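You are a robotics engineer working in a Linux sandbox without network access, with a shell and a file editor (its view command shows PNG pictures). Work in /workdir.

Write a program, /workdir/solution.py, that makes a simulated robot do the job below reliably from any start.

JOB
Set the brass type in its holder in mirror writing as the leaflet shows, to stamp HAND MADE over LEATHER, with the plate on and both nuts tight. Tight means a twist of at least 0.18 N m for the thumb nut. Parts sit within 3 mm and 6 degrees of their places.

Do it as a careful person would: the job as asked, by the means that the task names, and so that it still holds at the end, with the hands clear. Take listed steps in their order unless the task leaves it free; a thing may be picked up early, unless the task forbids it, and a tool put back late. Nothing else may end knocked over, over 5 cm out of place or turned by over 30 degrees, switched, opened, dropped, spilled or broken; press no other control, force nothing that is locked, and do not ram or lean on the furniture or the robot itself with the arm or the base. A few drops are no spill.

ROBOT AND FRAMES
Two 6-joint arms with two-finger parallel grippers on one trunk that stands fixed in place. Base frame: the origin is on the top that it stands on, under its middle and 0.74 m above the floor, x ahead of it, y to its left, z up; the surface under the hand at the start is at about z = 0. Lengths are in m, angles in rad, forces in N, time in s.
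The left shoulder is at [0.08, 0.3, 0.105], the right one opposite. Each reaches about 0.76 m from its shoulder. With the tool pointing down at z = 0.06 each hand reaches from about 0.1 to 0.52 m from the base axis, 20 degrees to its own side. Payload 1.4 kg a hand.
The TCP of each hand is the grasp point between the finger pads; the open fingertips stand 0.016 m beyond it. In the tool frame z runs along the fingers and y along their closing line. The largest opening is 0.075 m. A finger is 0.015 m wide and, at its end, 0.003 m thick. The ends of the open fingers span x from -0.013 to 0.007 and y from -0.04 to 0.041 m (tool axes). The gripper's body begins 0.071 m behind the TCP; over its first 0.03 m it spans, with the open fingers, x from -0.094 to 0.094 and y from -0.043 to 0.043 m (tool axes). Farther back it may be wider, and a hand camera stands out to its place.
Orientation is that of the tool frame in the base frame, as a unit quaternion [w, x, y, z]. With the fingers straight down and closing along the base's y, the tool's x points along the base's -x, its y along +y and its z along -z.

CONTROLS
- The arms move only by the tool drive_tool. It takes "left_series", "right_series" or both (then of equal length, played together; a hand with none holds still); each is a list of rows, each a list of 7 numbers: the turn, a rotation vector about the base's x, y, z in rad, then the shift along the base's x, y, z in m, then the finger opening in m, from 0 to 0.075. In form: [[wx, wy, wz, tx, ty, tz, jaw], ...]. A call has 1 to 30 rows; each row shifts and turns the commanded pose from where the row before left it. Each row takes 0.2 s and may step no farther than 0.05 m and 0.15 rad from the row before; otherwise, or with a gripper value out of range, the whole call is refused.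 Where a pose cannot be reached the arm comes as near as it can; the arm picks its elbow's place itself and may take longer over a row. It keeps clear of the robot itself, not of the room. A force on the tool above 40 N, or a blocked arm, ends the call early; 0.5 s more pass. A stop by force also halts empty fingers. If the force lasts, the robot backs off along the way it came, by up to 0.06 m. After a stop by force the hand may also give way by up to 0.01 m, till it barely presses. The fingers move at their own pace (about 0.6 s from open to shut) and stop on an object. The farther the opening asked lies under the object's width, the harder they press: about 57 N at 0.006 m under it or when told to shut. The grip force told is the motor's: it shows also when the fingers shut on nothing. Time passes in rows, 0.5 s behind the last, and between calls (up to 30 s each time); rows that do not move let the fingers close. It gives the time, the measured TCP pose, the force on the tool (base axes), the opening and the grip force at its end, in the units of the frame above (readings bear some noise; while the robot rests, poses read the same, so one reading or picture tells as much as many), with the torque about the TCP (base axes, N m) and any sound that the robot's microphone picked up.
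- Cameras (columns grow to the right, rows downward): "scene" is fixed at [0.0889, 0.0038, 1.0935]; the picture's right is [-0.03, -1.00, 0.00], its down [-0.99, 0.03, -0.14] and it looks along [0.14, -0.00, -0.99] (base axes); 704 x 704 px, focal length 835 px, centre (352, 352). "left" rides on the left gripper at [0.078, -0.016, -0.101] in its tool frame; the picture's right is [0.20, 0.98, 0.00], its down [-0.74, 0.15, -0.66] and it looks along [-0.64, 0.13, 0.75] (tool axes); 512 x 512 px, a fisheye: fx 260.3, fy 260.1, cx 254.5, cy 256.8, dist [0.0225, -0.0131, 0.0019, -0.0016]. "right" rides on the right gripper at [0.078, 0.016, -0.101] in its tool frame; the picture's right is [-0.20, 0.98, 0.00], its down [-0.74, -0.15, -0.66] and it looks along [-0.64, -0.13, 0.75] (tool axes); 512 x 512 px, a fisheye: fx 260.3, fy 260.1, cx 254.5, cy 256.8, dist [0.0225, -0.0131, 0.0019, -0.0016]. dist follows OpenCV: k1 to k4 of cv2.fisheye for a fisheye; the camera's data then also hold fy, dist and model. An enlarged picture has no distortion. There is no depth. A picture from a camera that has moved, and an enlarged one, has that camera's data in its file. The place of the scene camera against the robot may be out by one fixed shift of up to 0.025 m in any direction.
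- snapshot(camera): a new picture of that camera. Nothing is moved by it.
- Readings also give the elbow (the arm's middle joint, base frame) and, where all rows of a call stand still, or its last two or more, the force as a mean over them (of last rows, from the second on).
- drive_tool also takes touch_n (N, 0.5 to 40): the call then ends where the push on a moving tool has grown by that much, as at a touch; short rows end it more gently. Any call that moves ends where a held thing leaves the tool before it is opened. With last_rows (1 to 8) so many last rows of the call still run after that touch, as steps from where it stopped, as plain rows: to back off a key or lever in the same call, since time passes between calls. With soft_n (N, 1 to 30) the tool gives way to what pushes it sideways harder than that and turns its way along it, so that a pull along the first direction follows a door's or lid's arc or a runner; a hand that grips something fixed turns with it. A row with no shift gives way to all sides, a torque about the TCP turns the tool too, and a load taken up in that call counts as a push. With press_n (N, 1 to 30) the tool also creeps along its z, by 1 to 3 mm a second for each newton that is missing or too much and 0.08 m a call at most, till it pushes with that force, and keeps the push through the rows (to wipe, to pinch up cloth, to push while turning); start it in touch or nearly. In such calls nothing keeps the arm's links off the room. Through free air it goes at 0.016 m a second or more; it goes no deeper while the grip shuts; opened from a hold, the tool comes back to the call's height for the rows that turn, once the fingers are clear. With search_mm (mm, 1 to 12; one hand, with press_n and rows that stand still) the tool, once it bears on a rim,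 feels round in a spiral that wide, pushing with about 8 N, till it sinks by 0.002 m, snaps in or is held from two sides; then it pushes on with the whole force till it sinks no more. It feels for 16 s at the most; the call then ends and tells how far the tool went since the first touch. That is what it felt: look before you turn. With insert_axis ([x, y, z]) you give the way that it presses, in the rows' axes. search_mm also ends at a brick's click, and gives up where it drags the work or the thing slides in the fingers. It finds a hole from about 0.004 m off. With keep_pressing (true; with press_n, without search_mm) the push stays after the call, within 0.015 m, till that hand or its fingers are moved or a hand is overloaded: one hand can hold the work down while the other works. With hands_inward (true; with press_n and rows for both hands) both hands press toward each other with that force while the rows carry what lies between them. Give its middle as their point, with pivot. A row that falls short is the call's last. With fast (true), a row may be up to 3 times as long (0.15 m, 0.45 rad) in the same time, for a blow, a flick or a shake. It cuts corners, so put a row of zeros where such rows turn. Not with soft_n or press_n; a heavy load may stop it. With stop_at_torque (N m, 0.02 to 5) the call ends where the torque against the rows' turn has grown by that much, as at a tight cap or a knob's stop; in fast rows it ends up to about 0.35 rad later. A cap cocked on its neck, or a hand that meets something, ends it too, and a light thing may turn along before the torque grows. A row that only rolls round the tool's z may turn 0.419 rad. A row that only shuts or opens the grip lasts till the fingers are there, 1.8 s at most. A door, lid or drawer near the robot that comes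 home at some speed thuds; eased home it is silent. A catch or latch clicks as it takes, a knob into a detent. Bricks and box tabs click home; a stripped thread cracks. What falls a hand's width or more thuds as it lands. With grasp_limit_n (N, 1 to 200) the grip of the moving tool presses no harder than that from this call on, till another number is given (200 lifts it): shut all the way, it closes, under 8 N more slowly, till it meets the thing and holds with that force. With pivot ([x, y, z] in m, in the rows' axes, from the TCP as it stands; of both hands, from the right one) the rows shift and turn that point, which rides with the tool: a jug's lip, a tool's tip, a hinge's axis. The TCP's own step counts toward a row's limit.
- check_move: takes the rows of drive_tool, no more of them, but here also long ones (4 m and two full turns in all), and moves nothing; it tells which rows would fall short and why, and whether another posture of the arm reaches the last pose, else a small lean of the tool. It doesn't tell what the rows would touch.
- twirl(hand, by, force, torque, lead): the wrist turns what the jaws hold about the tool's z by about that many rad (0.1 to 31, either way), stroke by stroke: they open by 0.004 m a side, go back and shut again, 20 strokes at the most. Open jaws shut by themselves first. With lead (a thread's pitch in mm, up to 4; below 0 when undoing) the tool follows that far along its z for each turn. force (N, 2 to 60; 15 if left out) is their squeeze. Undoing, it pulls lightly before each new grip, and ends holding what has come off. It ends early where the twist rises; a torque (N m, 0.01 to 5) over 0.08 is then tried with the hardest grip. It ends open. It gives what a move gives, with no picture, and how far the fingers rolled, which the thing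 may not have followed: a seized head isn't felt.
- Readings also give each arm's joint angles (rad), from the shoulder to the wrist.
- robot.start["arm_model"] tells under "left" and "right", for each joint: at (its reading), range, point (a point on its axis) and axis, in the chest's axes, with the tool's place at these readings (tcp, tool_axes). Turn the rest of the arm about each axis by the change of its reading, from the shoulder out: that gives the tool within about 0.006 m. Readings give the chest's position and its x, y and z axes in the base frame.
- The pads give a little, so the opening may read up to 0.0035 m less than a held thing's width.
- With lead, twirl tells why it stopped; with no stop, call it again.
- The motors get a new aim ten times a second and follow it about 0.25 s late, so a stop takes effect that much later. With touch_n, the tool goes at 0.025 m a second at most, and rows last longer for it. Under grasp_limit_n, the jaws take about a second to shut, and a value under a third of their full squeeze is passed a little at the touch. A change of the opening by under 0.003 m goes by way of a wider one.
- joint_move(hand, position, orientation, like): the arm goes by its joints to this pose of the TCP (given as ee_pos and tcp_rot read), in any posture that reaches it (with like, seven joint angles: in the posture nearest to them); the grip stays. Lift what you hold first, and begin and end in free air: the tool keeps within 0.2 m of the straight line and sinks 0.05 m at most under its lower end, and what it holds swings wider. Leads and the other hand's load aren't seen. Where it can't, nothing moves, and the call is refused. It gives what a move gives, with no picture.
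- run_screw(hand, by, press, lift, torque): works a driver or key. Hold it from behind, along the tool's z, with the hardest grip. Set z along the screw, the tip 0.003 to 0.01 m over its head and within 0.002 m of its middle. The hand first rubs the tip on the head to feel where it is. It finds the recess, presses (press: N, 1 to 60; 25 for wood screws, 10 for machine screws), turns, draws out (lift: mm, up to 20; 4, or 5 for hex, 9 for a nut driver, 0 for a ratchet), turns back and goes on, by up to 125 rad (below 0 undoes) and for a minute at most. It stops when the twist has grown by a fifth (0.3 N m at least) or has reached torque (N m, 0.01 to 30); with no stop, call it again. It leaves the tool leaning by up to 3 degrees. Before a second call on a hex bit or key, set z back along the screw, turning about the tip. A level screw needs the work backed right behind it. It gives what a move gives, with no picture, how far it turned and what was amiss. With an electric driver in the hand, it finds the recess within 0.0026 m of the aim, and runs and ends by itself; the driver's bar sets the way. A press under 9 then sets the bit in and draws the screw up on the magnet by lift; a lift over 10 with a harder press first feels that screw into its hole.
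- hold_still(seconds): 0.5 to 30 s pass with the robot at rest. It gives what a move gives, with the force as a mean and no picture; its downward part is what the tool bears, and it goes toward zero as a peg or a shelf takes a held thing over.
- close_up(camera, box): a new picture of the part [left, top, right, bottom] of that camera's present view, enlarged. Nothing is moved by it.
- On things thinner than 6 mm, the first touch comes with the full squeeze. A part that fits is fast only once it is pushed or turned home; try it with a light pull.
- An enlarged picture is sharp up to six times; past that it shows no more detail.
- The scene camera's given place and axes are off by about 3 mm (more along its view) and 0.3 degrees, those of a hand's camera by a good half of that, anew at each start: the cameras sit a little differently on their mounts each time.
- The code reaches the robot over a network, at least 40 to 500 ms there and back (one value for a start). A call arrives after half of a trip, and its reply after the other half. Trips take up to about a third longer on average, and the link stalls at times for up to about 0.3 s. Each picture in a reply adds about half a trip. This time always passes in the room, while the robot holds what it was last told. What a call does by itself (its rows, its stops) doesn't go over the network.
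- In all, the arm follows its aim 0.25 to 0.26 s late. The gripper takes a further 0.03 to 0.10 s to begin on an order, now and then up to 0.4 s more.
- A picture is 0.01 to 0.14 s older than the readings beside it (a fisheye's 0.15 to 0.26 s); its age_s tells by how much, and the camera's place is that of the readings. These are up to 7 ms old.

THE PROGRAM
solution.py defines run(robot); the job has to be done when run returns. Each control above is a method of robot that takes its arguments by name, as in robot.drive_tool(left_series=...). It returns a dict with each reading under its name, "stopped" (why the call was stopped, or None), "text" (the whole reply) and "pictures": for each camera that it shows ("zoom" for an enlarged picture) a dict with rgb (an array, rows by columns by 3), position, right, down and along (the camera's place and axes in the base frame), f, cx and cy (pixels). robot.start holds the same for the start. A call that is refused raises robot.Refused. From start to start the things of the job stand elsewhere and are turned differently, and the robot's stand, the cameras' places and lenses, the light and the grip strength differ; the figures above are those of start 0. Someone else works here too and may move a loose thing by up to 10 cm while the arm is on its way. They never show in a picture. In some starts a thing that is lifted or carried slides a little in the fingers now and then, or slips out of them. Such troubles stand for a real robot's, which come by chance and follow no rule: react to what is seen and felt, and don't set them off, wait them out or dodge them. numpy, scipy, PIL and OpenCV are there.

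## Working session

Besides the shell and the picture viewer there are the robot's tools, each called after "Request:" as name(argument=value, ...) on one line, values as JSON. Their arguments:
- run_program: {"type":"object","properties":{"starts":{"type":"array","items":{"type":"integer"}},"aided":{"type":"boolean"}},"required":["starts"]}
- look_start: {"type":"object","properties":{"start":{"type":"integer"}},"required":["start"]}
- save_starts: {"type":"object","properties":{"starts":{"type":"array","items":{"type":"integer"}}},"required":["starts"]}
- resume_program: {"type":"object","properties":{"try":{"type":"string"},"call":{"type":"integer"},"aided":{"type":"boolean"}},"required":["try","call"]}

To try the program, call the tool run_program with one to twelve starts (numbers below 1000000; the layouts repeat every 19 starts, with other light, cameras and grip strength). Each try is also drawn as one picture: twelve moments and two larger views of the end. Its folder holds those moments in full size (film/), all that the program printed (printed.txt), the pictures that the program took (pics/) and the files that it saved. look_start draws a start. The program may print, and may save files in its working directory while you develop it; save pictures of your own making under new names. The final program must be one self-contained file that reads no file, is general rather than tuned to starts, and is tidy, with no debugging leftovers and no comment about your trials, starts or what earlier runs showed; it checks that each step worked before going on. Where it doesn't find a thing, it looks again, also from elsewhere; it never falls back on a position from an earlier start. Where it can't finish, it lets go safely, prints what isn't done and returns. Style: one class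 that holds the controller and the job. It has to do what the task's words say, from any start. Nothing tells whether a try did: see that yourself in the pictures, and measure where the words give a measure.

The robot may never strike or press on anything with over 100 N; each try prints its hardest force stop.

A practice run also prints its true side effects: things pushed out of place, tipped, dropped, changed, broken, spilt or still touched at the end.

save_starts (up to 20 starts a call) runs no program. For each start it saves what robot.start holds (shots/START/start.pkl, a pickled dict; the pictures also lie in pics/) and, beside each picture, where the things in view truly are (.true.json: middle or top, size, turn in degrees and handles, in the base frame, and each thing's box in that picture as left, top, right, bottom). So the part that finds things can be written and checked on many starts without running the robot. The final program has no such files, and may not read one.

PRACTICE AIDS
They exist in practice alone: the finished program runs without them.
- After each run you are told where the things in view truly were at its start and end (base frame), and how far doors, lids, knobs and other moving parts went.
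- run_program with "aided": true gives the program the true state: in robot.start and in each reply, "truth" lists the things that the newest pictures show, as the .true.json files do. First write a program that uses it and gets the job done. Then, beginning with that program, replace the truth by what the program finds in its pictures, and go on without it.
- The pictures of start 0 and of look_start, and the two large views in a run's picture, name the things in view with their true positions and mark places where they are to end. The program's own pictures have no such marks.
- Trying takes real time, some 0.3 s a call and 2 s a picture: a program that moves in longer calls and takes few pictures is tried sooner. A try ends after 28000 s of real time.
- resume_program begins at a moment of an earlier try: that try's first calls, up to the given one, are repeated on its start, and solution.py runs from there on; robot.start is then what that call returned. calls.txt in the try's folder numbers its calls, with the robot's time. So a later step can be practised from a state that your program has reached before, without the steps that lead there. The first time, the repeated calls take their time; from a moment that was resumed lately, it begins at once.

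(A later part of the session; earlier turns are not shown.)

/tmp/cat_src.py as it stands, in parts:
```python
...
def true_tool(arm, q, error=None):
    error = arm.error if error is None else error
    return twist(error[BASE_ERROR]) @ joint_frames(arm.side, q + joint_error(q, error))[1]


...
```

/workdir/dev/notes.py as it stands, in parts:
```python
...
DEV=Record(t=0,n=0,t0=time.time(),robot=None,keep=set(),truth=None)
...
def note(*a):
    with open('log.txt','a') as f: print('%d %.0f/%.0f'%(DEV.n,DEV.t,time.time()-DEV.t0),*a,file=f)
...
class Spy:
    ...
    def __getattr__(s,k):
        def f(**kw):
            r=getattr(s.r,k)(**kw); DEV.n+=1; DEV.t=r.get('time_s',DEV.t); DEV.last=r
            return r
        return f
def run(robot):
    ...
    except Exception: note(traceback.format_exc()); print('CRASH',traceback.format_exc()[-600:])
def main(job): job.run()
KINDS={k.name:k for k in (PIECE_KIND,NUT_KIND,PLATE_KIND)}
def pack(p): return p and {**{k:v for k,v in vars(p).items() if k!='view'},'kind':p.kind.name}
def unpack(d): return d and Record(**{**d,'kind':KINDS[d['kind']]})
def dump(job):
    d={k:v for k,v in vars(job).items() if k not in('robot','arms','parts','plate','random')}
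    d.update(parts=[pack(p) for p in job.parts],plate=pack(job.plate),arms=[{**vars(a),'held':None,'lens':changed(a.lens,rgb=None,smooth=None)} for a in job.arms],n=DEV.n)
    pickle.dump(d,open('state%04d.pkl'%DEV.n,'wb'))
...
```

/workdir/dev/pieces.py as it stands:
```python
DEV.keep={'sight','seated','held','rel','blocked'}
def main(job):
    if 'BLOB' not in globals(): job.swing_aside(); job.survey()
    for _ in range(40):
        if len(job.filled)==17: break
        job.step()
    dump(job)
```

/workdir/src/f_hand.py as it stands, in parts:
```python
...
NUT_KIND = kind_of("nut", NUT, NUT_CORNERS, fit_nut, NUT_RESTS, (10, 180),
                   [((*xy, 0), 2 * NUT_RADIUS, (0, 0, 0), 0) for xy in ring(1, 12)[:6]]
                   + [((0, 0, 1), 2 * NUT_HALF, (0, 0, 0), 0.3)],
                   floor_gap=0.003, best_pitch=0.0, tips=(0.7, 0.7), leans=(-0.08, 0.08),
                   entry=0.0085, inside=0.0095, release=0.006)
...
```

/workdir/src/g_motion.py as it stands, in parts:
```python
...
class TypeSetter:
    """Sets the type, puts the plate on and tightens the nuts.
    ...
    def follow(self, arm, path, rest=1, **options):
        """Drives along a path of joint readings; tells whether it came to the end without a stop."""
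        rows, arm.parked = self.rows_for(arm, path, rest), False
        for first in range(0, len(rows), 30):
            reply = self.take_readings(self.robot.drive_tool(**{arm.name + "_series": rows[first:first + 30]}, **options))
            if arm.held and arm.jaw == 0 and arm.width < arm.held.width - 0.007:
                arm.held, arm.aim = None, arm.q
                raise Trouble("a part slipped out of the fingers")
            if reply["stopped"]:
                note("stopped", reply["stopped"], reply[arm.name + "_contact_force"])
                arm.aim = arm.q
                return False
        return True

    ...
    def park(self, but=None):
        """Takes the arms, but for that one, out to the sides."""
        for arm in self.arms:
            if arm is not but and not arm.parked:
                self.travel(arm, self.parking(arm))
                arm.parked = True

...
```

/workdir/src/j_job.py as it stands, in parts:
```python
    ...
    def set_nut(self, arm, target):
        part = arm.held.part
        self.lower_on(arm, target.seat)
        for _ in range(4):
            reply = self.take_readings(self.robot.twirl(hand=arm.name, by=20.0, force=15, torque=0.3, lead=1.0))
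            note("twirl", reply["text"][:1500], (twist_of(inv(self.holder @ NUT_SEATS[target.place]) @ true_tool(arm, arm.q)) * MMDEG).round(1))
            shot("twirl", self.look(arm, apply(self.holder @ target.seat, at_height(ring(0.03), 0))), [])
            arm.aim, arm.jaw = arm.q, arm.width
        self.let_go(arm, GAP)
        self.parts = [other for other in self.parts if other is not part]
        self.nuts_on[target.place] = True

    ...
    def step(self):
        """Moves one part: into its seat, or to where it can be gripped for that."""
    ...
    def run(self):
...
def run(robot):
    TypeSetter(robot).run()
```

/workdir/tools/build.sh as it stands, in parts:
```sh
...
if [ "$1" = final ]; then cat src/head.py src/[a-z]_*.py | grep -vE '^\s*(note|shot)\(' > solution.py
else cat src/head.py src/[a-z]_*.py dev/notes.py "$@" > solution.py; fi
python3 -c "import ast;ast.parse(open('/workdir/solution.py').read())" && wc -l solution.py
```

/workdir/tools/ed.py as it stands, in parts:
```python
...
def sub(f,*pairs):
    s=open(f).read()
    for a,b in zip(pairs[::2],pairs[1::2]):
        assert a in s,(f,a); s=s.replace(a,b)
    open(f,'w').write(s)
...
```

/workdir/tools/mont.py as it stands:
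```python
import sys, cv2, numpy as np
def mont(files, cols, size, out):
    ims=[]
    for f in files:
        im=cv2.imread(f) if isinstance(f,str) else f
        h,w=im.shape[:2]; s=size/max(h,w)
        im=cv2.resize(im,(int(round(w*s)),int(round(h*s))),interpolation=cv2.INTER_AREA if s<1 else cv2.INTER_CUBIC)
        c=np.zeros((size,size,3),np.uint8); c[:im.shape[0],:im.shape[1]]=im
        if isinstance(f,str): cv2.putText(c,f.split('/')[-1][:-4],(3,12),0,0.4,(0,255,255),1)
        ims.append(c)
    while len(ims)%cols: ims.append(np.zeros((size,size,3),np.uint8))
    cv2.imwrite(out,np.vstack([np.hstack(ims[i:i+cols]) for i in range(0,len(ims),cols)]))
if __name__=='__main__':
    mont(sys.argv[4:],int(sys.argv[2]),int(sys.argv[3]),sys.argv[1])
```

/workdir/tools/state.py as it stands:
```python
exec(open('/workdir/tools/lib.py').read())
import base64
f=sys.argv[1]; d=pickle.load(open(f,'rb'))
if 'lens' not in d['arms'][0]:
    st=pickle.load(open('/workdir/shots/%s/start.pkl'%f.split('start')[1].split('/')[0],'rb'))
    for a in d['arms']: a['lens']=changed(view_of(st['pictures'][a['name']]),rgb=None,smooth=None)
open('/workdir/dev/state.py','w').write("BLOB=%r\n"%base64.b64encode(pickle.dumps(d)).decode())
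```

Request:
run_program(starts=[0,4,2])

```text
start 0: the program ran to its end; ended at 238 s after 99 calls; force stops 0; side effects: none; picture: runs/016_start0/film.png
truly, at the start (base frame, m): type holder middle [0.305, -0.095, 0.027], turned -90.0 degrees; letter h type middle [0.206, -0.302, 0.009], turned -84.0 degrees; letter a type middle [0.423, -0.41, 0.025], turned 125.0 degrees; letter n type middle [0.219, -0.185, 0.013], turned -98.0 degrees; letter d type middle [0.189, 0.197, 0.013], turned 55.0 degrees; letter m type middle [0.208, -0.219, 0.013], turned -113.0 degrees; letter a type middle [0.375, 0.244, 0.025], turned 95.0 degrees; letter d type middle [0.293, 0.236, 0.025], turned 101.0 degrees; letter e type middle [0.372, 0.019, 0.025], turned -70.0 degrees; diamond type middle [0.502, 0.209, 0.013], turned 98.0 degrees; letter l type middle [0.518, -0.022, 0.008], turned -137.0 degrees; letter e type middle [0.2, -0.34, 0.013], turned -3.0 degrees; letter a type middle [0.183, 0.001, 0.013], turned -1.0 degrees; letter t type middle [0.369, -0.03, 0.025], turned -155.0 degrees; letter e type middle [0.373, -0.071, 0.025], turned -125.0 degrees; letter r type middle [0.498, 0.142, 0.013], turned -67.0 degrees
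truly, at the end (base frame, m): type holder middle [0.305, -0.095, 0.027], turned -90.0 degrees; letter h type middle [0.206, -0.302, 0.009], turned -84.0 degrees; letter a type middle [0.423, -0.41, 0.025], turned 125.0 degrees; letter n type middle [0.219, -0.185, 0.013], turned -98.0 degrees; letter d type middle [0.184, 0.208, 0.013], turned 52.0 degrees; letter m type middle [0.322, -0.076, 0.033], turned -90.0 degrees; letter a type middle [0.375, 0.244, 0.025], turned 95.0 degrees; letter d type middle [0.293, 0.236, 0.025], turned 101.0 degrees; letter e type middle [0.322, -0.019, 0.033], turned -90.0 degrees; diamond type middle [0.502, 0.209, 0.013], turned 98.0 degrees; letter l type middle [0.518, -0.022, 0.008], turned -137.0 degrees; letter e type middle [0.2, -0.34, 0.013], turned -3.0 degrees; letter a type middle [0.193, 0.174, 0.008], turned -69.0 degrees; letter t type middle [0.288, -0.095, 0.033], turned -90.0 degrees; letter h type middle [0.513, -0.407, 0.008], turned -61.0 degrees; letter e type middle [0.288, -0.057, 0.033], turned -90.0 degrees
CRASH ne 1654, in ease_in
    self.hover(arm, self.holder @ seat @ inv(grip))
    ~~~~~~~~~~^^^^^^^^^^^^^^^^^^^^^^^^^^^^^^^^^^^^^
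  File "solution.py", line 1065, in hover
    self.travel(arm, top, opening, path)
    ~~~~~~~~~~~^^^^^^^^^^^^^^^^^^^^^^^^^
  File "solution.py", line 1118, in travel
    if not self.follow(arm, [*path, *onward]) or apart(true_tool(arm, arm.q), true_tool(arm, arm.aim)) > 0.02:
           ~~~~~~~~~~~^^^^^^^^^^^^^^^^^^^^^^^
  File "solution.py", line 1035, in follow
    raise Trouble("a part slipped out of the fingers")
<run_path>.Trouble: a part slipped out of the fingers

start 4: the program ran to its end; ended at 147 s after 44 calls; force stops 0; side effects: none; picture: runs/016_start4/film.png
truly, at the start (base frame, m): type holder middle [0.305, -0.095, 0.027], turned -90.0 degrees; letter h type middle [0.501, -0.242, 0.013], turned 164.0 degrees; letter a type middle [0.386, -0.331, 0.025], turned -21.0 degrees; letter n type middle [0.222, -0.115, 0.013], turned -8.0 degrees; letter d type middle [0.526, 0.099, 0.008], turned 3.0 degrees; letter m type middle [0.302, 0.191, 0.025], turned 50.0 degrees; letter a type middle [0.246, 0.289, 0.008], turned 72.0 degrees; letter d type middle [0.244, 0.196, 0.025], turned 152.0 degrees; letter e type middle [0.423, 0.172, 0.025], turned -122.0 degrees; diamond type middle [0.511, -0.025, 0.008], turned 158.0 degrees; letter l type middle [0.462, -0.444, 0.025], turned 30.0 degrees; letter e type middle [0.244, -0.077, 0.025], turned -24.0 degrees; letter a type middle [0.479, -0.365, 0.025], turned 163.0 degrees; letter t type middle [0.508, -0.145, 0.013], turned 87.0 degrees; letter h type middle [0.417, -0.411, 0.025], turned -55.0 degrees; letter e type middle [0.178, -0.302, 0.013], turned 13.0 degrees
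truly, at the end (base frame, m): type holder middle [0.305, -0.095, 0.027], turned -90.0 degrees; letter h type middle [0.501, -0.242, 0.013], turned 164.0 degrees; letter a type middle [0.385, -0.326, 0.025], turned -28.0 degrees; letter n type middle [0.222, -0.115, 0.013], turned -8.0 degrees; letter d type middle [0.526, 0.099, 0.008], turned 3.0 degrees; letter m type middle [0.302, 0.191, 0.025], turned 50.0 degrees; letter a type middle [0.246, 0.289, 0.008], turned 72.0 degrees; letter d type middle [0.244, 0.196, 0.025], turned 152.0 degrees; letter e type middle [0.423, 0.172, 0.025], turned -122.0 degrees; diamond type middle [0.511, -0.025, 0.008], turned 158.0 degrees; letter l type middle [0.462, -0.444, 0.025], turned 30.0 degrees; letter e type middle [0.244, -0.077, 0.025], turned -24.0 degrees; letter a type middle [0.479, -0.365, 0.025], turned 163.0 degrees; letter t type middle [0.508, -0.145, 0.013], turned 87.0 degrees; letter h type middle [0.417, -0.411, 0.025], turned -55.0 degrees; letter e type middle [0.178, -0.302, 0.013], turned 13.0 degrees
CRASH ~~~~~~~^^^^^^
  File "solution.py", line 1615, in take
    self.lift(arm, HOVER)
    ~~~~~~~~~^^^^^^^^^^^^
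  File "solution.py", line 1077, in lift
    if not self.move(arm, shift(z=height) @ true_tool(arm, arm.aim), step):
           ~~~~~~~~~^^^^^^^^^^^^^^^^^^^^^^^^^^^^^^^^^^^^^^^^^^^^^^^^^^^^^^
  File "solution.py", line 1049, in move
    return self.follow(arm, [*path, last], **options)
           ~~~~~~~~~~~^^^^^^^^^^^^^^^^^^^^^^^^^^^^^^^
  File "solution.py", line 1035, in follow
    raise Trouble("a part slipped out of the fingers")
<run_path>.Trouble: a part slipped out of the fingers

start 2: the program ran to its end; ended at 226 s after 91 calls; force stops 0; side effects: none; picture: runs/016_start2/film.png
truly, at the start (base frame, m): type holder middle [0.305, 0.005, 0.027], turned -90.0 degrees; letter h type middle [0.262, -0.278, 0.025], turned 162.0 degrees; letter a type middle [0.242, -0.068, 0.025], turned -29.0 degrees; letter n type middle [0.51, 0.067, 0.009], turned 114.0 degrees; letter d type middle [0.446, 0.263, 0.025], turned -12.0 degrees; letter m type middle [0.42, 0.374, 0.013], turned -166.0 degrees; letter a type middle [0.223, 0.221, 0.009], turned -158.0 degrees; letter d type middle [0.523, 0.304, 0.008], turned -165.0 degrees; letter e type middle [0.185, 0.15, 0.013], turned -175.0 degrees; diamond type middle [0.214, 0.331, 0.013], turned -107.0 degrees; letter l type middle [0.447, -0.196, 0.025], turned 131.0 degrees; letter e type middle [0.215, -0.195, 0.013], turned -19.0 degrees; letter a type middle [0.204, -0.238, 0.013], turned -177.0 degrees; letter t type middle [0.506, -0.228, 0.013], turned -109.0 degrees; letter h type middle [0.345, -0.369, 0.013], turned 36.0 degrees; letter e type middle [0.187, -0.125, 0.013], turned 77.0 degrees
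truly, at the end (base frame, m): type holder middle [0.305, 0.005, 0.027], turned -90.0 degrees; letter h type middle [0.262, -0.278, 0.025], turned 162.0 degrees; letter a type middle [0.288, -0.014, 0.033], turned -90.0 degrees; letter n type middle [0.51, 0.067, 0.009], turned 114.0 degrees; letter d type middle [0.446, 0.263, 0.025], turned -12.0 degrees; letter m type middle [0.42, 0.374, 0.013], turned -166.0 degrees; letter a type middle [0.223, 0.221, 0.009], turned -158.0 degrees; letter d type middle [0.523, 0.304, 0.008], turned -165.0 degrees; letter e type middle [0.185, 0.15, 0.013], turned -175.0 degrees; diamond type middle [0.214, 0.331, 0.013], turned -107.0 degrees; letter l type middle [0.288, -0.052, 0.033], turned -90.0 degrees; letter a type middle [0.204, -0.238, 0.013], turned -177.0 degrees; letter t type middle [0.506, -0.228, 0.013], turned -109.0 degrees; letter h type middle [0.322, -0.071, 0.033], turned 90.0 degrees; letter e type middle [0.187, -0.125, 0.013], turned 77.0 degrees; letter r type middle [0.185, 0.214, 0.013], turned -111.0 degrees
CRASH Traceback (most recent call last):
  File "solution.py", line 1845, in run
    try: main(job)
         ~~~~^^^^^
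  File "solution.py", line 1868, in main
    job.step()
    ~~~~~~~~^^
  File "solution.py", line 1861, in step
    def step(self): dump(self); _step(self)
                                ~~~~~^^^^^^
  File "solution.py", line 1770, in step
    if (arm := self.take(plan)) is None:
               ~~~~~~~~~^^^^^^
  File "solution.py", line 1608, in take
    raise Trouble(f"the fingers did not get round a {part.kind.name}")
<run_path>.Trouble: the fingers did not get round a piece
```

```bash
cd /workdir; for s in 0 4 2; do echo "== $s"; grep -v " cal \|travel\|holder\|same\|^ \|plate\|survey\|calibrated\|near" runs/016_start$s/log.txt | cut -c1-130; done
```

```text
== 0
40 132/228 take T right moves 1 cost 0.43 [ 0.36  -0.038  0.024] tool pitch 21 side 0 head -156
42 140/236 relocate T T score 1.14 [ 2.2 -0.2  3.1  0.9  1.3  0.8]
42 140/236 above 2.7 moved [ 0.4 -0.   0.4]
43 142/239 down off [-0.5  0.5 -0.6 -0.3 -0.1 -0.1]
44 144/241 width 14.8 of 15.9
46 146/246 held share 0.96 n 225 [-0.35 -0.26  0.56  0.09 -0.22  0.03] y 0.26
46 146/246 held letter T T 0.78
46 146/246 seat (0.0, -0.017) pitch 21 side 0 head -90
49 152/257 over [ 0.1  0.  11.4  0.1  0.   0.1] (-1, -1) 0.0101
50 156/263 eased [ 0.5  0.   0.9  0.  -0.1  0.2]
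53 159/269 seated T share 1.00 [0.22 0.34 0.03 0.29 0.31 0.23] T 0.97
53 159/269 take E right moves 1 cost 0.35 [ 0.365 -0.08   0.024] tool pitch 21 side 0 head -125
55 163/274 relocate E E score 1.13 [ 2.1 -0.3  2.8  0.7  0.9 -0.3]
55 163/274 above 2.6 moved [0.4 0.3 0.3]
56 166/276 down off [ 0.5  0.6 -0.7 -0.1  0.   0. ]
57 167/278 width 15.1 of 15.9
59 169/284 held share 0.87 n 228 [-0.42 -0.21  0.66  0.01 -0.16 -0.01] y 0.21
59 169/284 held letter E E 0.76
59 169/284 seat (-0.038, -0.017) pitch 21 side 0 head -90
62 175/292 over [ 0.2  0.1 11.9  0.1  0.   0. ] (-1, -1) 0.0096
63 178/298 eased [-0.2  0.3  0.1 -0.   0.   0.2]
66 181/303 seated E share 0.96 [ 0.1   0.18  0.03  0.45  0.16 -0.06] E 0.97
66 181/304 take M right moves 1 cost 0.40 [ 0.2   -0.229  0.012] tool pitch 14 side 1 head -113
68 185/308 relocate M M score 1.01 [ 1.1 -0.2  2.5  0.9 -0.1  0.2]
68 185/308 above 2.2 moved [0.4 0.6 0.3]
69 188/310 down off [0.3 0.2 0.7 0.  0.3 0.1]
70 189/312 width 15.1 of 15.9
72 191/317 held share 0.93 n 240 [ 2.2  -0.59  2.06  0.08  1.72 -0.13] y 0.59
72 191/317 held letter M M 0.81
72 191/317 seat (-0.019, 0.017) pitch 13 side -0 head -90
75 197/326 over [ 1.9 -0.2 11.2  0.   0.3  0.2] (-1, -1) 0.0093
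76 201/332 eased [ 0.9 -0.8  0.9 -0.3 -0.   0.1]
79 204/339 seated M share 0.97 [ 0.23  0.02  0.01  0.46 -0.63 -0.04] M 0.96
79 204/339 take E right moves 1 cost 0.43 [0.363 0.011 0.024] tool pitch 21 side 1 head -71
81 207/344 relocate E E score 1.12 [-0.9  0.1  2.   0.9  1.3  0.2]
81 207/344 above 1.6 moved [-0.4  2.5  0.3]
82 210/346 down off [-1.8  0.3 -1.5  0.3 -0.5 -0.5]
83 211/348 width 14.8 of 15.9
85 213/353 held share 0.98 n 255 [ 2.03 -0.47  1.84 -0.11  0.23 -0.54] y 0.47
85 213/353 held letter E E 0.82
85 213/353 seat (-0.076, 0.017) pitch 21 side 0 head -89
88 219/361 over [ 1.1  0.  12.2  0.   0.1 -0.5] (-1, -1) 0.0096
89 222/367 eased [ 0.3 -0.2  0.1 -0.3 -0.1  0.3]
92 225/373 seated E share 1.00 [ 0.29  0.17  0.03  0.43 -0.07  0.15] E 0.86
92 225/373 take A right moves 1 cost 0.47 [ 0.174 -0.009  0.012] tool pitch 14 side 0 head -91
94 229/379 relocate A A score 1.12 [-0.6 -1.9  3.4  0.4  0.6  0.2]
94 229/379 above 3.1 moved [-0.2  0.5  0.3]
95 232/381 down off [ 1.4  0.3  1.4 -0.2  0.2 -0.2]
96 233/382 width 15.1 of 15.9
98 235/387 held share 0.90 n 220 [-0.6  -1.71  3.55  1.78 -0.17  0.15] y 0.60
98 235/387 held letter A A 0.77
98 235/387 seat (0.056999999999999995, 0.017) pitch 12 side 1 head -180
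99 238/390 Traceback (most recent call last):
<run_path>.Trouble: a part slipped out of the fingers

== 4
39 131/242 take A right moves 1 cost 0.46 [ 0.38  -0.338  0.025] tool pitch 14 side -0 head -111
41 141/252 relocate A A score 1.02 [-1.6 -1.8  3.   0.8  0.5 -0.4]
41 141/252 above 3.1 moved [-0.9  1.  -0.2]
42 144/254 down off [-0.1  0.7  1.   0.  -0.1 -0. ]
43 145/256 width 15.0 of 15.9
44 147/258 Traceback (most recent call last):
<run_path>.Trouble: a part slipped out of the fingers

== 2
44 140/242 take L right moves 1 cost 0.50 [ 0.433 -0.195  0.025] tool pitch 29 side -1 head 130
46 147/250 relocate L L score 1.10 [ 0.2  1.4  1.2 -0.6  1.4  0.7]
46 147/250 above 1.4 moved [-0.2 -2.2 -0.2]
47 150/252 down off [-0.3  1.2 -2.  -0.3  0.2  0.1]
48 151/255 width 14.9 of 15.9
50 153/259 held share 0.96 n 217 [-0.58 -0.59  0.71  0.07 -0.12  0.  ] y 0.59
50 153/259 held letter L L 0.73
50 153/259 seat (0.056999999999999995, -0.017) pitch 20 side 0 head -90
53 161/272 over [ 0.3  0.2 11.3 -0.1  0.1  0.2] (-1, -1) 0.0121
54 164/277 eased [-0.8  1.6  7.3  0.4  0.4 -0.1]
58 168/287 over [ 0.9  1.3 14.6  0.4 -0.1 -0. ] (-1, 1) 0.0118
59 172/293 eased [ 0.6 -0.9  1.6 -0.2 -0.1 -0.1]
62 175/298 seated L share 1.00 [-0.11 -0.    0.02  0.23 -0.01 -0.01] L 0.96
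62 175/298 take H right moves 1 cost 0.43 [ 0.331 -0.368  0.012] tool pitch 14 side 0 head -144
64 179/304 relocate H H score 1.11 [ 3.5  0.4  2.2  0.6 -0.  -0.3]
64 179/304 above 2.1 moved [-1.1 -1.7  0.1]
65 182/305 down off [ 1.2  0.1 -0.9 -0.3  0.1  0.2]
66 183/307 width 14.9 of 15.9
68 184/310 held share 0.94 n 232 [ 0.14 -0.64 -0.27  0.19  0.14  0.09] y 0.64
68 184/310 held letter H H 0.67
68 184/310 seat (0.076, 0.017) pitch 14 side 0 head -90
71 191/322 over [ 4.1 -0.9 12.8  0.1 -0.2 -0.1] (-1, -1) 0.0123
72 194/327 eased [ 0.4 -0.6  1.5 -0.2  0.   0.4]
75 197/331 seated H share 0.98 [-0.04 -0.22  0.02  0.21  0.67  0.27] H 0.96
75 197/332 take A right moves 1 cost 0.46 [ 0.229 -0.067  0.025] tool pitch 14 side -1 head -28
77 202/339 relocate A A score 1.12 [-0.3 -1.   2.4 -1.1  1.  -1. ]
77 202/339 above 2.1 moved [-2.1  0.2  0.2]
78 204/341 down off [ 0.6  1.2 -0.2  0.2  0.5 -0.2]
79 206/343 width 14.9 of 15.9
81 207/347 held share 0.95 n 218 [-0.04 -0.65 -0.01  0.02 -0.29 -0.01] y 0.65
81 207/347 held letter A A 0.53
81 207/347 seat (0.019, -0.017) pitch 13 side 0 head -90
84 214/357 over [ 0.7  1.1 11.6  0.1 -0.3 -0.2] (-1, -1) 0.0117
85 217/363 eased [ 0.2 -0.  -0.3 -0.3 -0.1  0.1]
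88 220/368 seated A share 0.99 [ 0.65  0.19  0.01 -0.11  0.16  0.07] A 0.94
88 220/368 take R right moves 1 cost 0.48 [0.171 0.215 0.013] tool pitch 29 side 1 head -112
90 224/374 relocate R R score 1.16 [-1.7  1.2  2.3  0.6  2.2 -0.2]
90 224/374 above 2.1 moved [3.1 3.5 0.2]
91 226/376 down off [-1.6 -1.8 -5.   0.1 -0.4 -0.2]
91 226/376 Traceback (most recent call last):
<run_path>.Trouble: the fingers did not get round a piece
```

```bash
cd /workdir && python3 tools/mont.py /tmp/m.png 3 560 runs/016_start0/s0094_rel.jpg runs/016_start0/s0098_held.jpg runs/016_start0/s0085_held.jpg runs/016_start4/s0041_rel.jpg runs/016_start2/s0090_rel.jpg runs/016_start2/s0055_blocked.jpg; grep "^9[4-9] " runs/016_start0/log.txt | cut -c1-150; tail -4 runs/016_start0/calls.txt | cut -c1-200
```

```text
94 229/379 relocate A A score 1.12 [-0.6 -1.9  3.4  0.4  0.6  0.2]
94 229/379 above 3.1 moved [-0.2  0.5  0.3]
95 232/381 down off [ 1.4  0.3  1.4 -0.2  0.2 -0.2]
96 233/382 width 15.1 of 15.9
98 235/386 held near 0.70
98 235/387 held share 0.90 n 220 [-0.6  -1.71  3.55  1.78 -0.17  0.15] y 0.60
98 235/387 held letter A A 0.77
98 235/387 seat (0.056999999999999995, 0.017) pitch 12 side 1 head -180
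98 235/387 travel right 17 least 0.034
99 238/390 Traceback (most recent call last):
96 233.3 s drive_tool
97 235.1 s drive_tool
98 235.4 s close_up
99 238.3 s drive_tool
```

View /tmp/m.png

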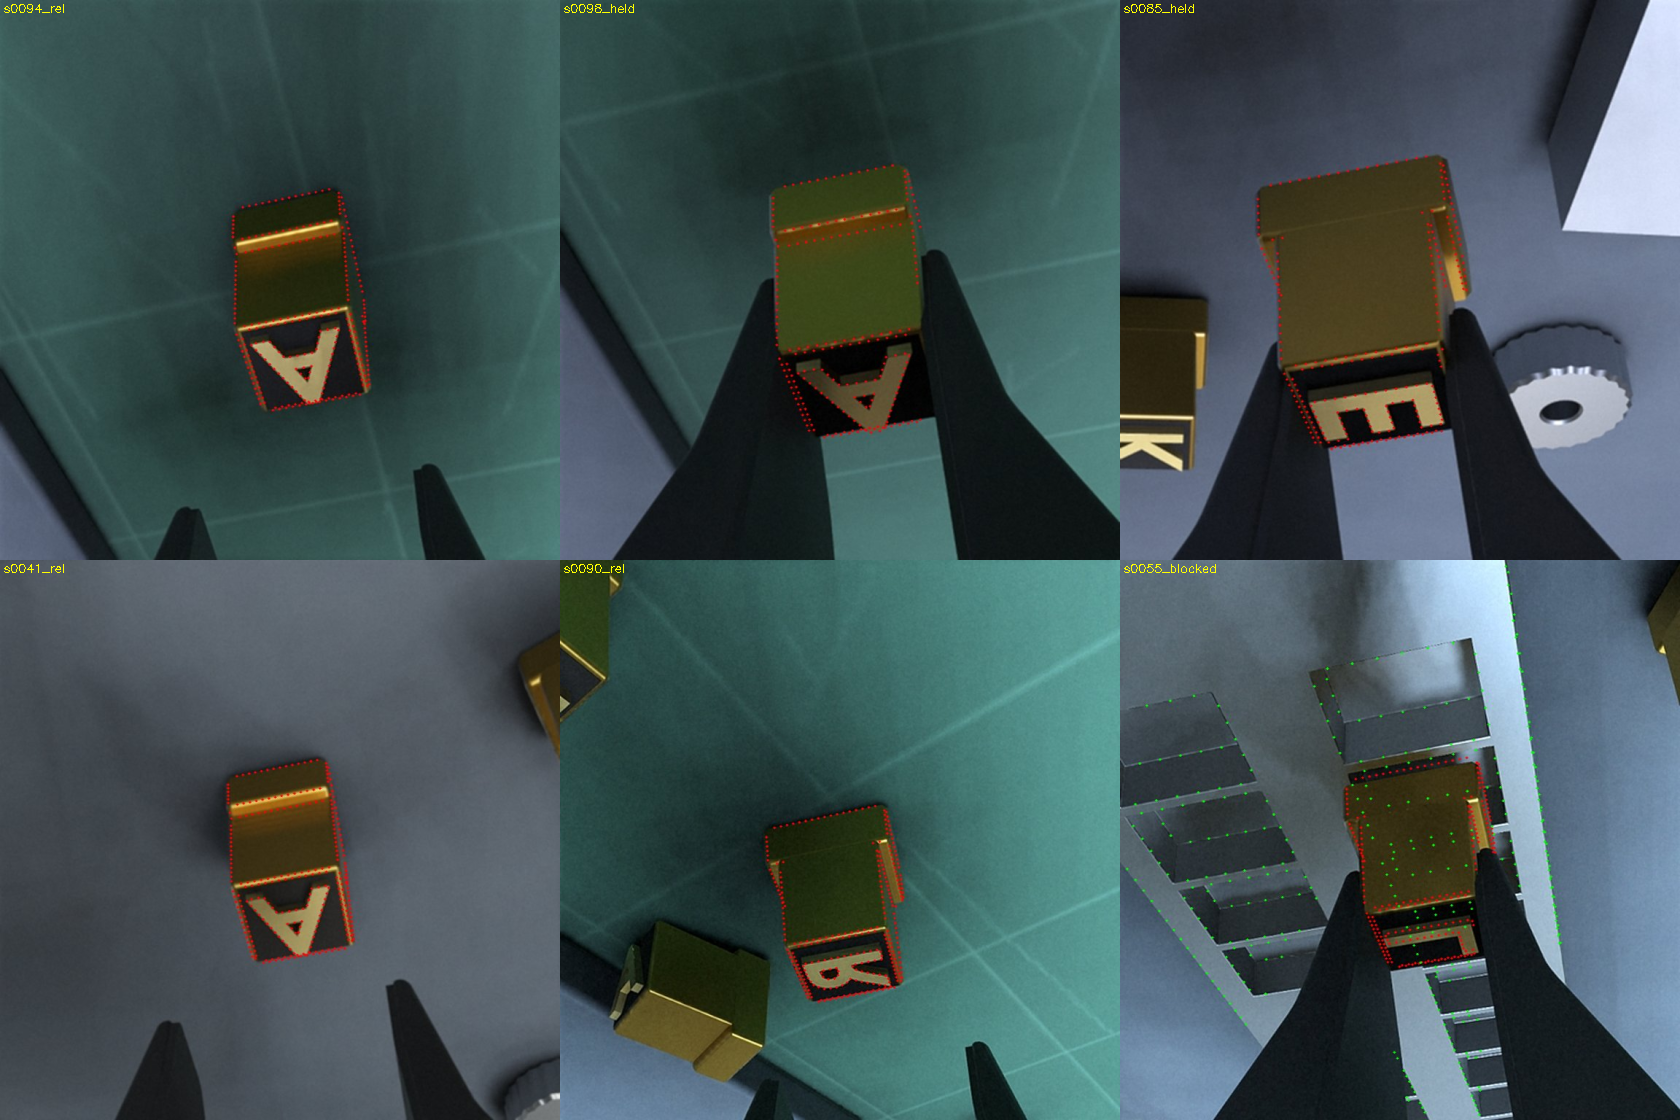

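```bash
cd /workdir
python3 - <<'E'
exec(open('/workdir/tools/ed.py').read())
sub('dev/notes.py',"r=getattr(s.r,k)(**kw); DEV.n+=1; DEV.t=r.get('time_s',DEV.t); DEV.last=r\n","""r=getattr(s.r,k)(**kw); DEV.n+=1; DEV.t=r.get('time_s',DEV.t); DEV.last=r
            with open('raw.pkl','ab') as fh: pickle.dump((DEV.n,k,kw,{a:b for a,b in r.items() if a not in('pictures','truth')}),fh)
""","def main(job): job.run()","""def main(job): job.run()
def said(r): return ' | '.join(l for l in r['text'].split('\\n') if not l.startswith(('left_','right_','time_s','chest')))[:500]""")
sub('src/j_job.py','reply["text"][:1500]','said(reply), reply[arm.name + "_torque"], arm.width')
sub('src/g_motion.py','''                arm.held, arm.aim = None, arm.q
''','''                note("slip", said(reply), true_tool(arm, arm.q)[:3, 3].round(3))
                arm.held, arm.aim = None, arm.q
''')
E
cat > dev/nuts.py <<'E'
DEV.keep={'sight','held','rel','twirl'}
def main(job):
    TypeSetter.wanted=lambda s:[p for p in s.parts if p.kind is NUT_KIND] if s.plate_on else [s.plate]
    for _ in range(5):
        if len(job.nuts_on)==2: break
        job.step()
    job.park()
E
python3 tools/state.py runs/016_start0/state0040.pkl; sh tools/build.sh dev/state.py dev/nuts.py
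```

```text
1873 solution.py
```

Request:
resume_program(try="016_start0", call=40)

```text
start 0: the program ran to its end; ended at 715 s after 96 calls; force stops 0; side effects: none; picture: runs/017_start0/film.png
truly, at the start (base frame, m): type holder middle [0.305, -0.095, 0.027], turned -90.0 degrees; letter h type middle [0.206, -0.302, 0.009], turned -84.0 degrees; letter a type middle [0.423, -0.41, 0.025], turned 125.0 degrees; letter n type middle [0.219, -0.185, 0.013], turned -98.0 degrees; letter d type middle [0.189, 0.197, 0.013], turned 55.0 degrees; letter m type middle [0.208, -0.219, 0.013], turned -113.0 degrees; letter a type middle [0.375, 0.244, 0.025], turned 95.0 degrees; letter d type middle [0.293, 0.236, 0.025], turned 101.0 degrees; letter e type middle [0.372, 0.019, 0.025], turned -70.0 degrees; diamond type middle [0.502, 0.209, 0.013], turned 98.0 degrees; letter l type middle [0.518, -0.022, 0.008], turned -137.0 degrees; letter e type middle [0.2, -0.34, 0.013], turned -3.0 degrees; letter a type middle [0.183, 0.001, 0.013], turned -1.0 degrees; letter t type middle [0.369, -0.03, 0.025], turned -155.0 degrees; letter e type middle [0.373, -0.071, 0.025], turned -125.0 degrees; letter r type middle [0.498, 0.142, 0.013], turned -67.0 degrees
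truly, at the end (base frame, m): type holder middle [0.306, -0.095, 0.027], turned -90.0 degrees; letter h type middle [0.206, -0.302, 0.009], turned -84.0 degrees; letter a type middle [0.423, -0.41, 0.025], turned 125.0 degrees; letter n type middle [0.219, -0.185, 0.013], turned -98.0 degrees; letter d type middle [0.189, 0.197, 0.013], turned 55.0 degrees; letter m type middle [0.208, -0.219, 0.013], turned -113.0 degrees; letter a type middle [0.375, 0.244, 0.025], turned 95.0 degrees; letter d type middle [0.293, 0.236, 0.025], turned 101.0 degrees; letter e type middle [0.372, 0.019, 0.025], turned -70.0 degrees; diamond type middle [0.502, 0.209, 0.013], turned 98.0 degrees; letter l type middle [0.518, -0.022, 0.008], turned -137.0 degrees; letter e type middle [0.2, -0.34, 0.013], turned -3.0 degrees; letter a type middle [0.183, 0.001, 0.013], turned -1.0 degrees; letter t type middle [0.369, -0.03, 0.025], turned -155.0 degrees; letter h type middle [0.513, -0.407, 0.008], turned -61.0 degrees; letter e type middle [0.373, -0.071, 0.025], turned -125.0 degrees
```

```bash
cd /workdir && grep -v "travel\|holder share\|same\|^ \|near" $(ls -d runs/*_start0 | tail -1)/log.txt | cut -c1-420
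```

```text
40 0/162 take plate right moves 1 cost 0.76 [ 0.426 -0.103  0.027] tool pitch 14 side -0 head -90
42 136/169 relocate None None score 0.95 [-0.1 -0.3  0.7  1.5  0.  -0.1]
43 139/172 down off [ 0.8 -1.1 -0.9  0.1 -0.2  0.3]
44 141/175 width 58.0 of 58.4
46 143/181 held share 0.89 n 626 [ 0.14  0.31  0.28 -0.4  -0.25  0.26] y 0.31
46 143/181 seat None pitch 14 side 0 head -90
50 148/193 over [-0.26 -0.94 21.13 -0.23  0.08 -0.28] miss 1.62
52 151/199 over [-1.23 -1.04 20.92  0.07  0.08 -0.16] miss 1.41
54 154/205 over [ 0.1   0.04 20.77  0.02 -0.29  0.25] miss 0.64
56 157/211 pushed [ 0.42 -0.51  4.63 -0.24 -0.65  0.13]
58 160/215 take nut right moves 1 cost 0.64 [ 0.204 -0.401  0.005] tool pitch 0 side -0 head -180
60 165/222 relocate None None score 0.67 [-1.9  0.5  5.  -0.3 -0.  -1.5]
60 165/222 above 5.2 moved [ 0.8 -0.2 -0.1]
61 168/226 down off [ 0.2  0.8 -0.5 -0.1  0.1 -0.3]
62 169/227 width 24.1 of 24.4
64 171/233 held share 0.76 n 182 [-3.52  0.99  6.27  0.02  0.47 -0.01] y 0.99
64 171/233 seat (0.122, 0.0) pitch 0 side 0 head -90
68 179/251 over [-1.08  0.99 11.4   0.03  0.34 -0.47] miss 1.20
70 182/260 over [ 1.26 -0.86 11.91 -0.22 -0.26  0.09] miss 1.30
72 185/268 over [-0.69  0.81 12.34  0.08  0.12 -0.27] miss 0.87
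74 187/275 pushed [-1.89  1.06  7.82 -0.06  0.19 -0.85]
75 253/404 twirl fingers rolled: 15.533 | strokes: 6 [-0.01, -0.02, 0.02] 0.0583 [   0.5   -2.1   12.    17.6 -178.7    0.2]
77 316/536 twirl fingers rolled: 12.566 | strokes: 5 [-0.01, 0.02, -0.02] 0.0565 [  -0.4   -4.1   10.3   19.9 -178.5    0.7]
79 392/693 twirl fingers rolled: 9.599 | strokes: 4 [-0.03, -0.02, 0.0] 0.0749 [   0.9   -1.8    9.7    6.8 -179.3    0.1]
81 451/802 twirl fingers rolled: 1.815 | strokes: 4 | stopped: the twist at the wrist rose to the torque asked for [0.03, 0.03, -0.01] 0.0745 [ -2.6  -2.8  10.5 178.6  19.9  -0.8]
85 462/816 take nut left moves 1 cost 1.13 [0.313 0.089 0.017] tool pitch -0 side -0 head 151
88 470/827 relocate None None score 0.63 [-0.5  1.2  2.  -0.3 -0.2 -1.4]
88 470/827 above 2.1 moved [ 0.5  0.8 -0.1]
89 473/830 down off [ 0.4 -0.5 -1.1 -0.  -0.5  0.1]
90 474/833 width 24.5 of 24.4
92 476/840 held share 0.77 n 188 [-1.66  0.33  3.54 -0.03 -0.49  0.04] y -0.54
92 476/840 seat (-0.122, 0.0) pitch 1 side -1 head 31
96 484/858 over [ 0.36  0.06 12.59  0.4   0.38 -0.2 ] miss 0.37
98 486/865 pushed [ 0.37  0.11 12.48  0.56  0.45 -0.24]
100 490/872 over [-1.47  0.71  9.98 -0.16  0.05  0.06] miss 1.35
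102 492/878 over [ 0.8  -0.21 12.72  0.06  0.12  0.29] miss 0.64
104 495/883 pushed [ 0.8  -0.27 12.63  0.65  0.12  0.29]
106 498/889 over [ 1.41 -0.29 12.67 -0.11 -0.09 -0.08] miss 0.99
108 500/894 pushed [ 1.42 -0.25 12.6  -0.01  0.06 -0.1 ]
110 503/900 over [-0.13 -0.95 12.76  0.04  0.07  0.03] miss 0.76
112 505/906 pushed [-0.15 -0.96 12.64  0.6  -0.01 -0.01]
114 508/912 over [ 0.07  1.86 12.71  0.23  0.29  0.08] miss 0.59
116 510/917 pushed [ 0.05  1.92 12.61  0.55  0.26  0.04]
118 514/923 over [ 0.12 -1.2  12.64 -0.09  0.06  0.15] miss 0.13
120 516/929 pushed [ 0.1  -1.16 12.62  0.67  0.23 -0.03]
122 519/935 over [-1.83  0.58  9.04  0.   -0.1  -0.09] miss 0.71
124 521/940 pushed [-1.87  0.61  9.19  0.03 -0.13 -0.07]
125 586/1012 twirl fingers rolled: 12.566 | strokes: 5 [-0.04, 0.02, 0.01] 0.0392 [  1.4   2.3  23.6  87.  156.1  -0.8]
127 660/1099 twirl fingers rolled: 12.566 | strokes: 5 [0.0, 0.04, 0.03] 0.0371 [  0.1   1.   22.7  85.  156.9  -1.1]
129 700/1148 twirl fingers rolled: 3.176 | strokes: 3 | stopped: the grip shut on nothing [0.01, 0.02, 0.04] 0.0 [  -1.6    0.9   25.5 -141.4  111.    -2.8]
131 703/1157 twirl fingers rolled: 0.0 | strokes: 0 | stopped: the jaws are shut, and hold nothing [0.02, 0.04, -0.03] 0.0 [  -1.6    0.9   25.5 -141.4  111.    -2.8]
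```

```bash
cd /workdir/runs/017_start0 && python3 ../../tools/mont.py /tmp/m.png 4 450 s0056_sight.jpg s0060_rel.jpg s0064_held.jpg s0074_sight.jpg s0076_twirl.jpg s0078_twirl.jpg s0082_twirl.jpg s0088_rel.jpg s0092_held.jpg s0098_sight.jpg s0124_sight.jpg s0126_twirl.jpg
```

```text
(no output)
```

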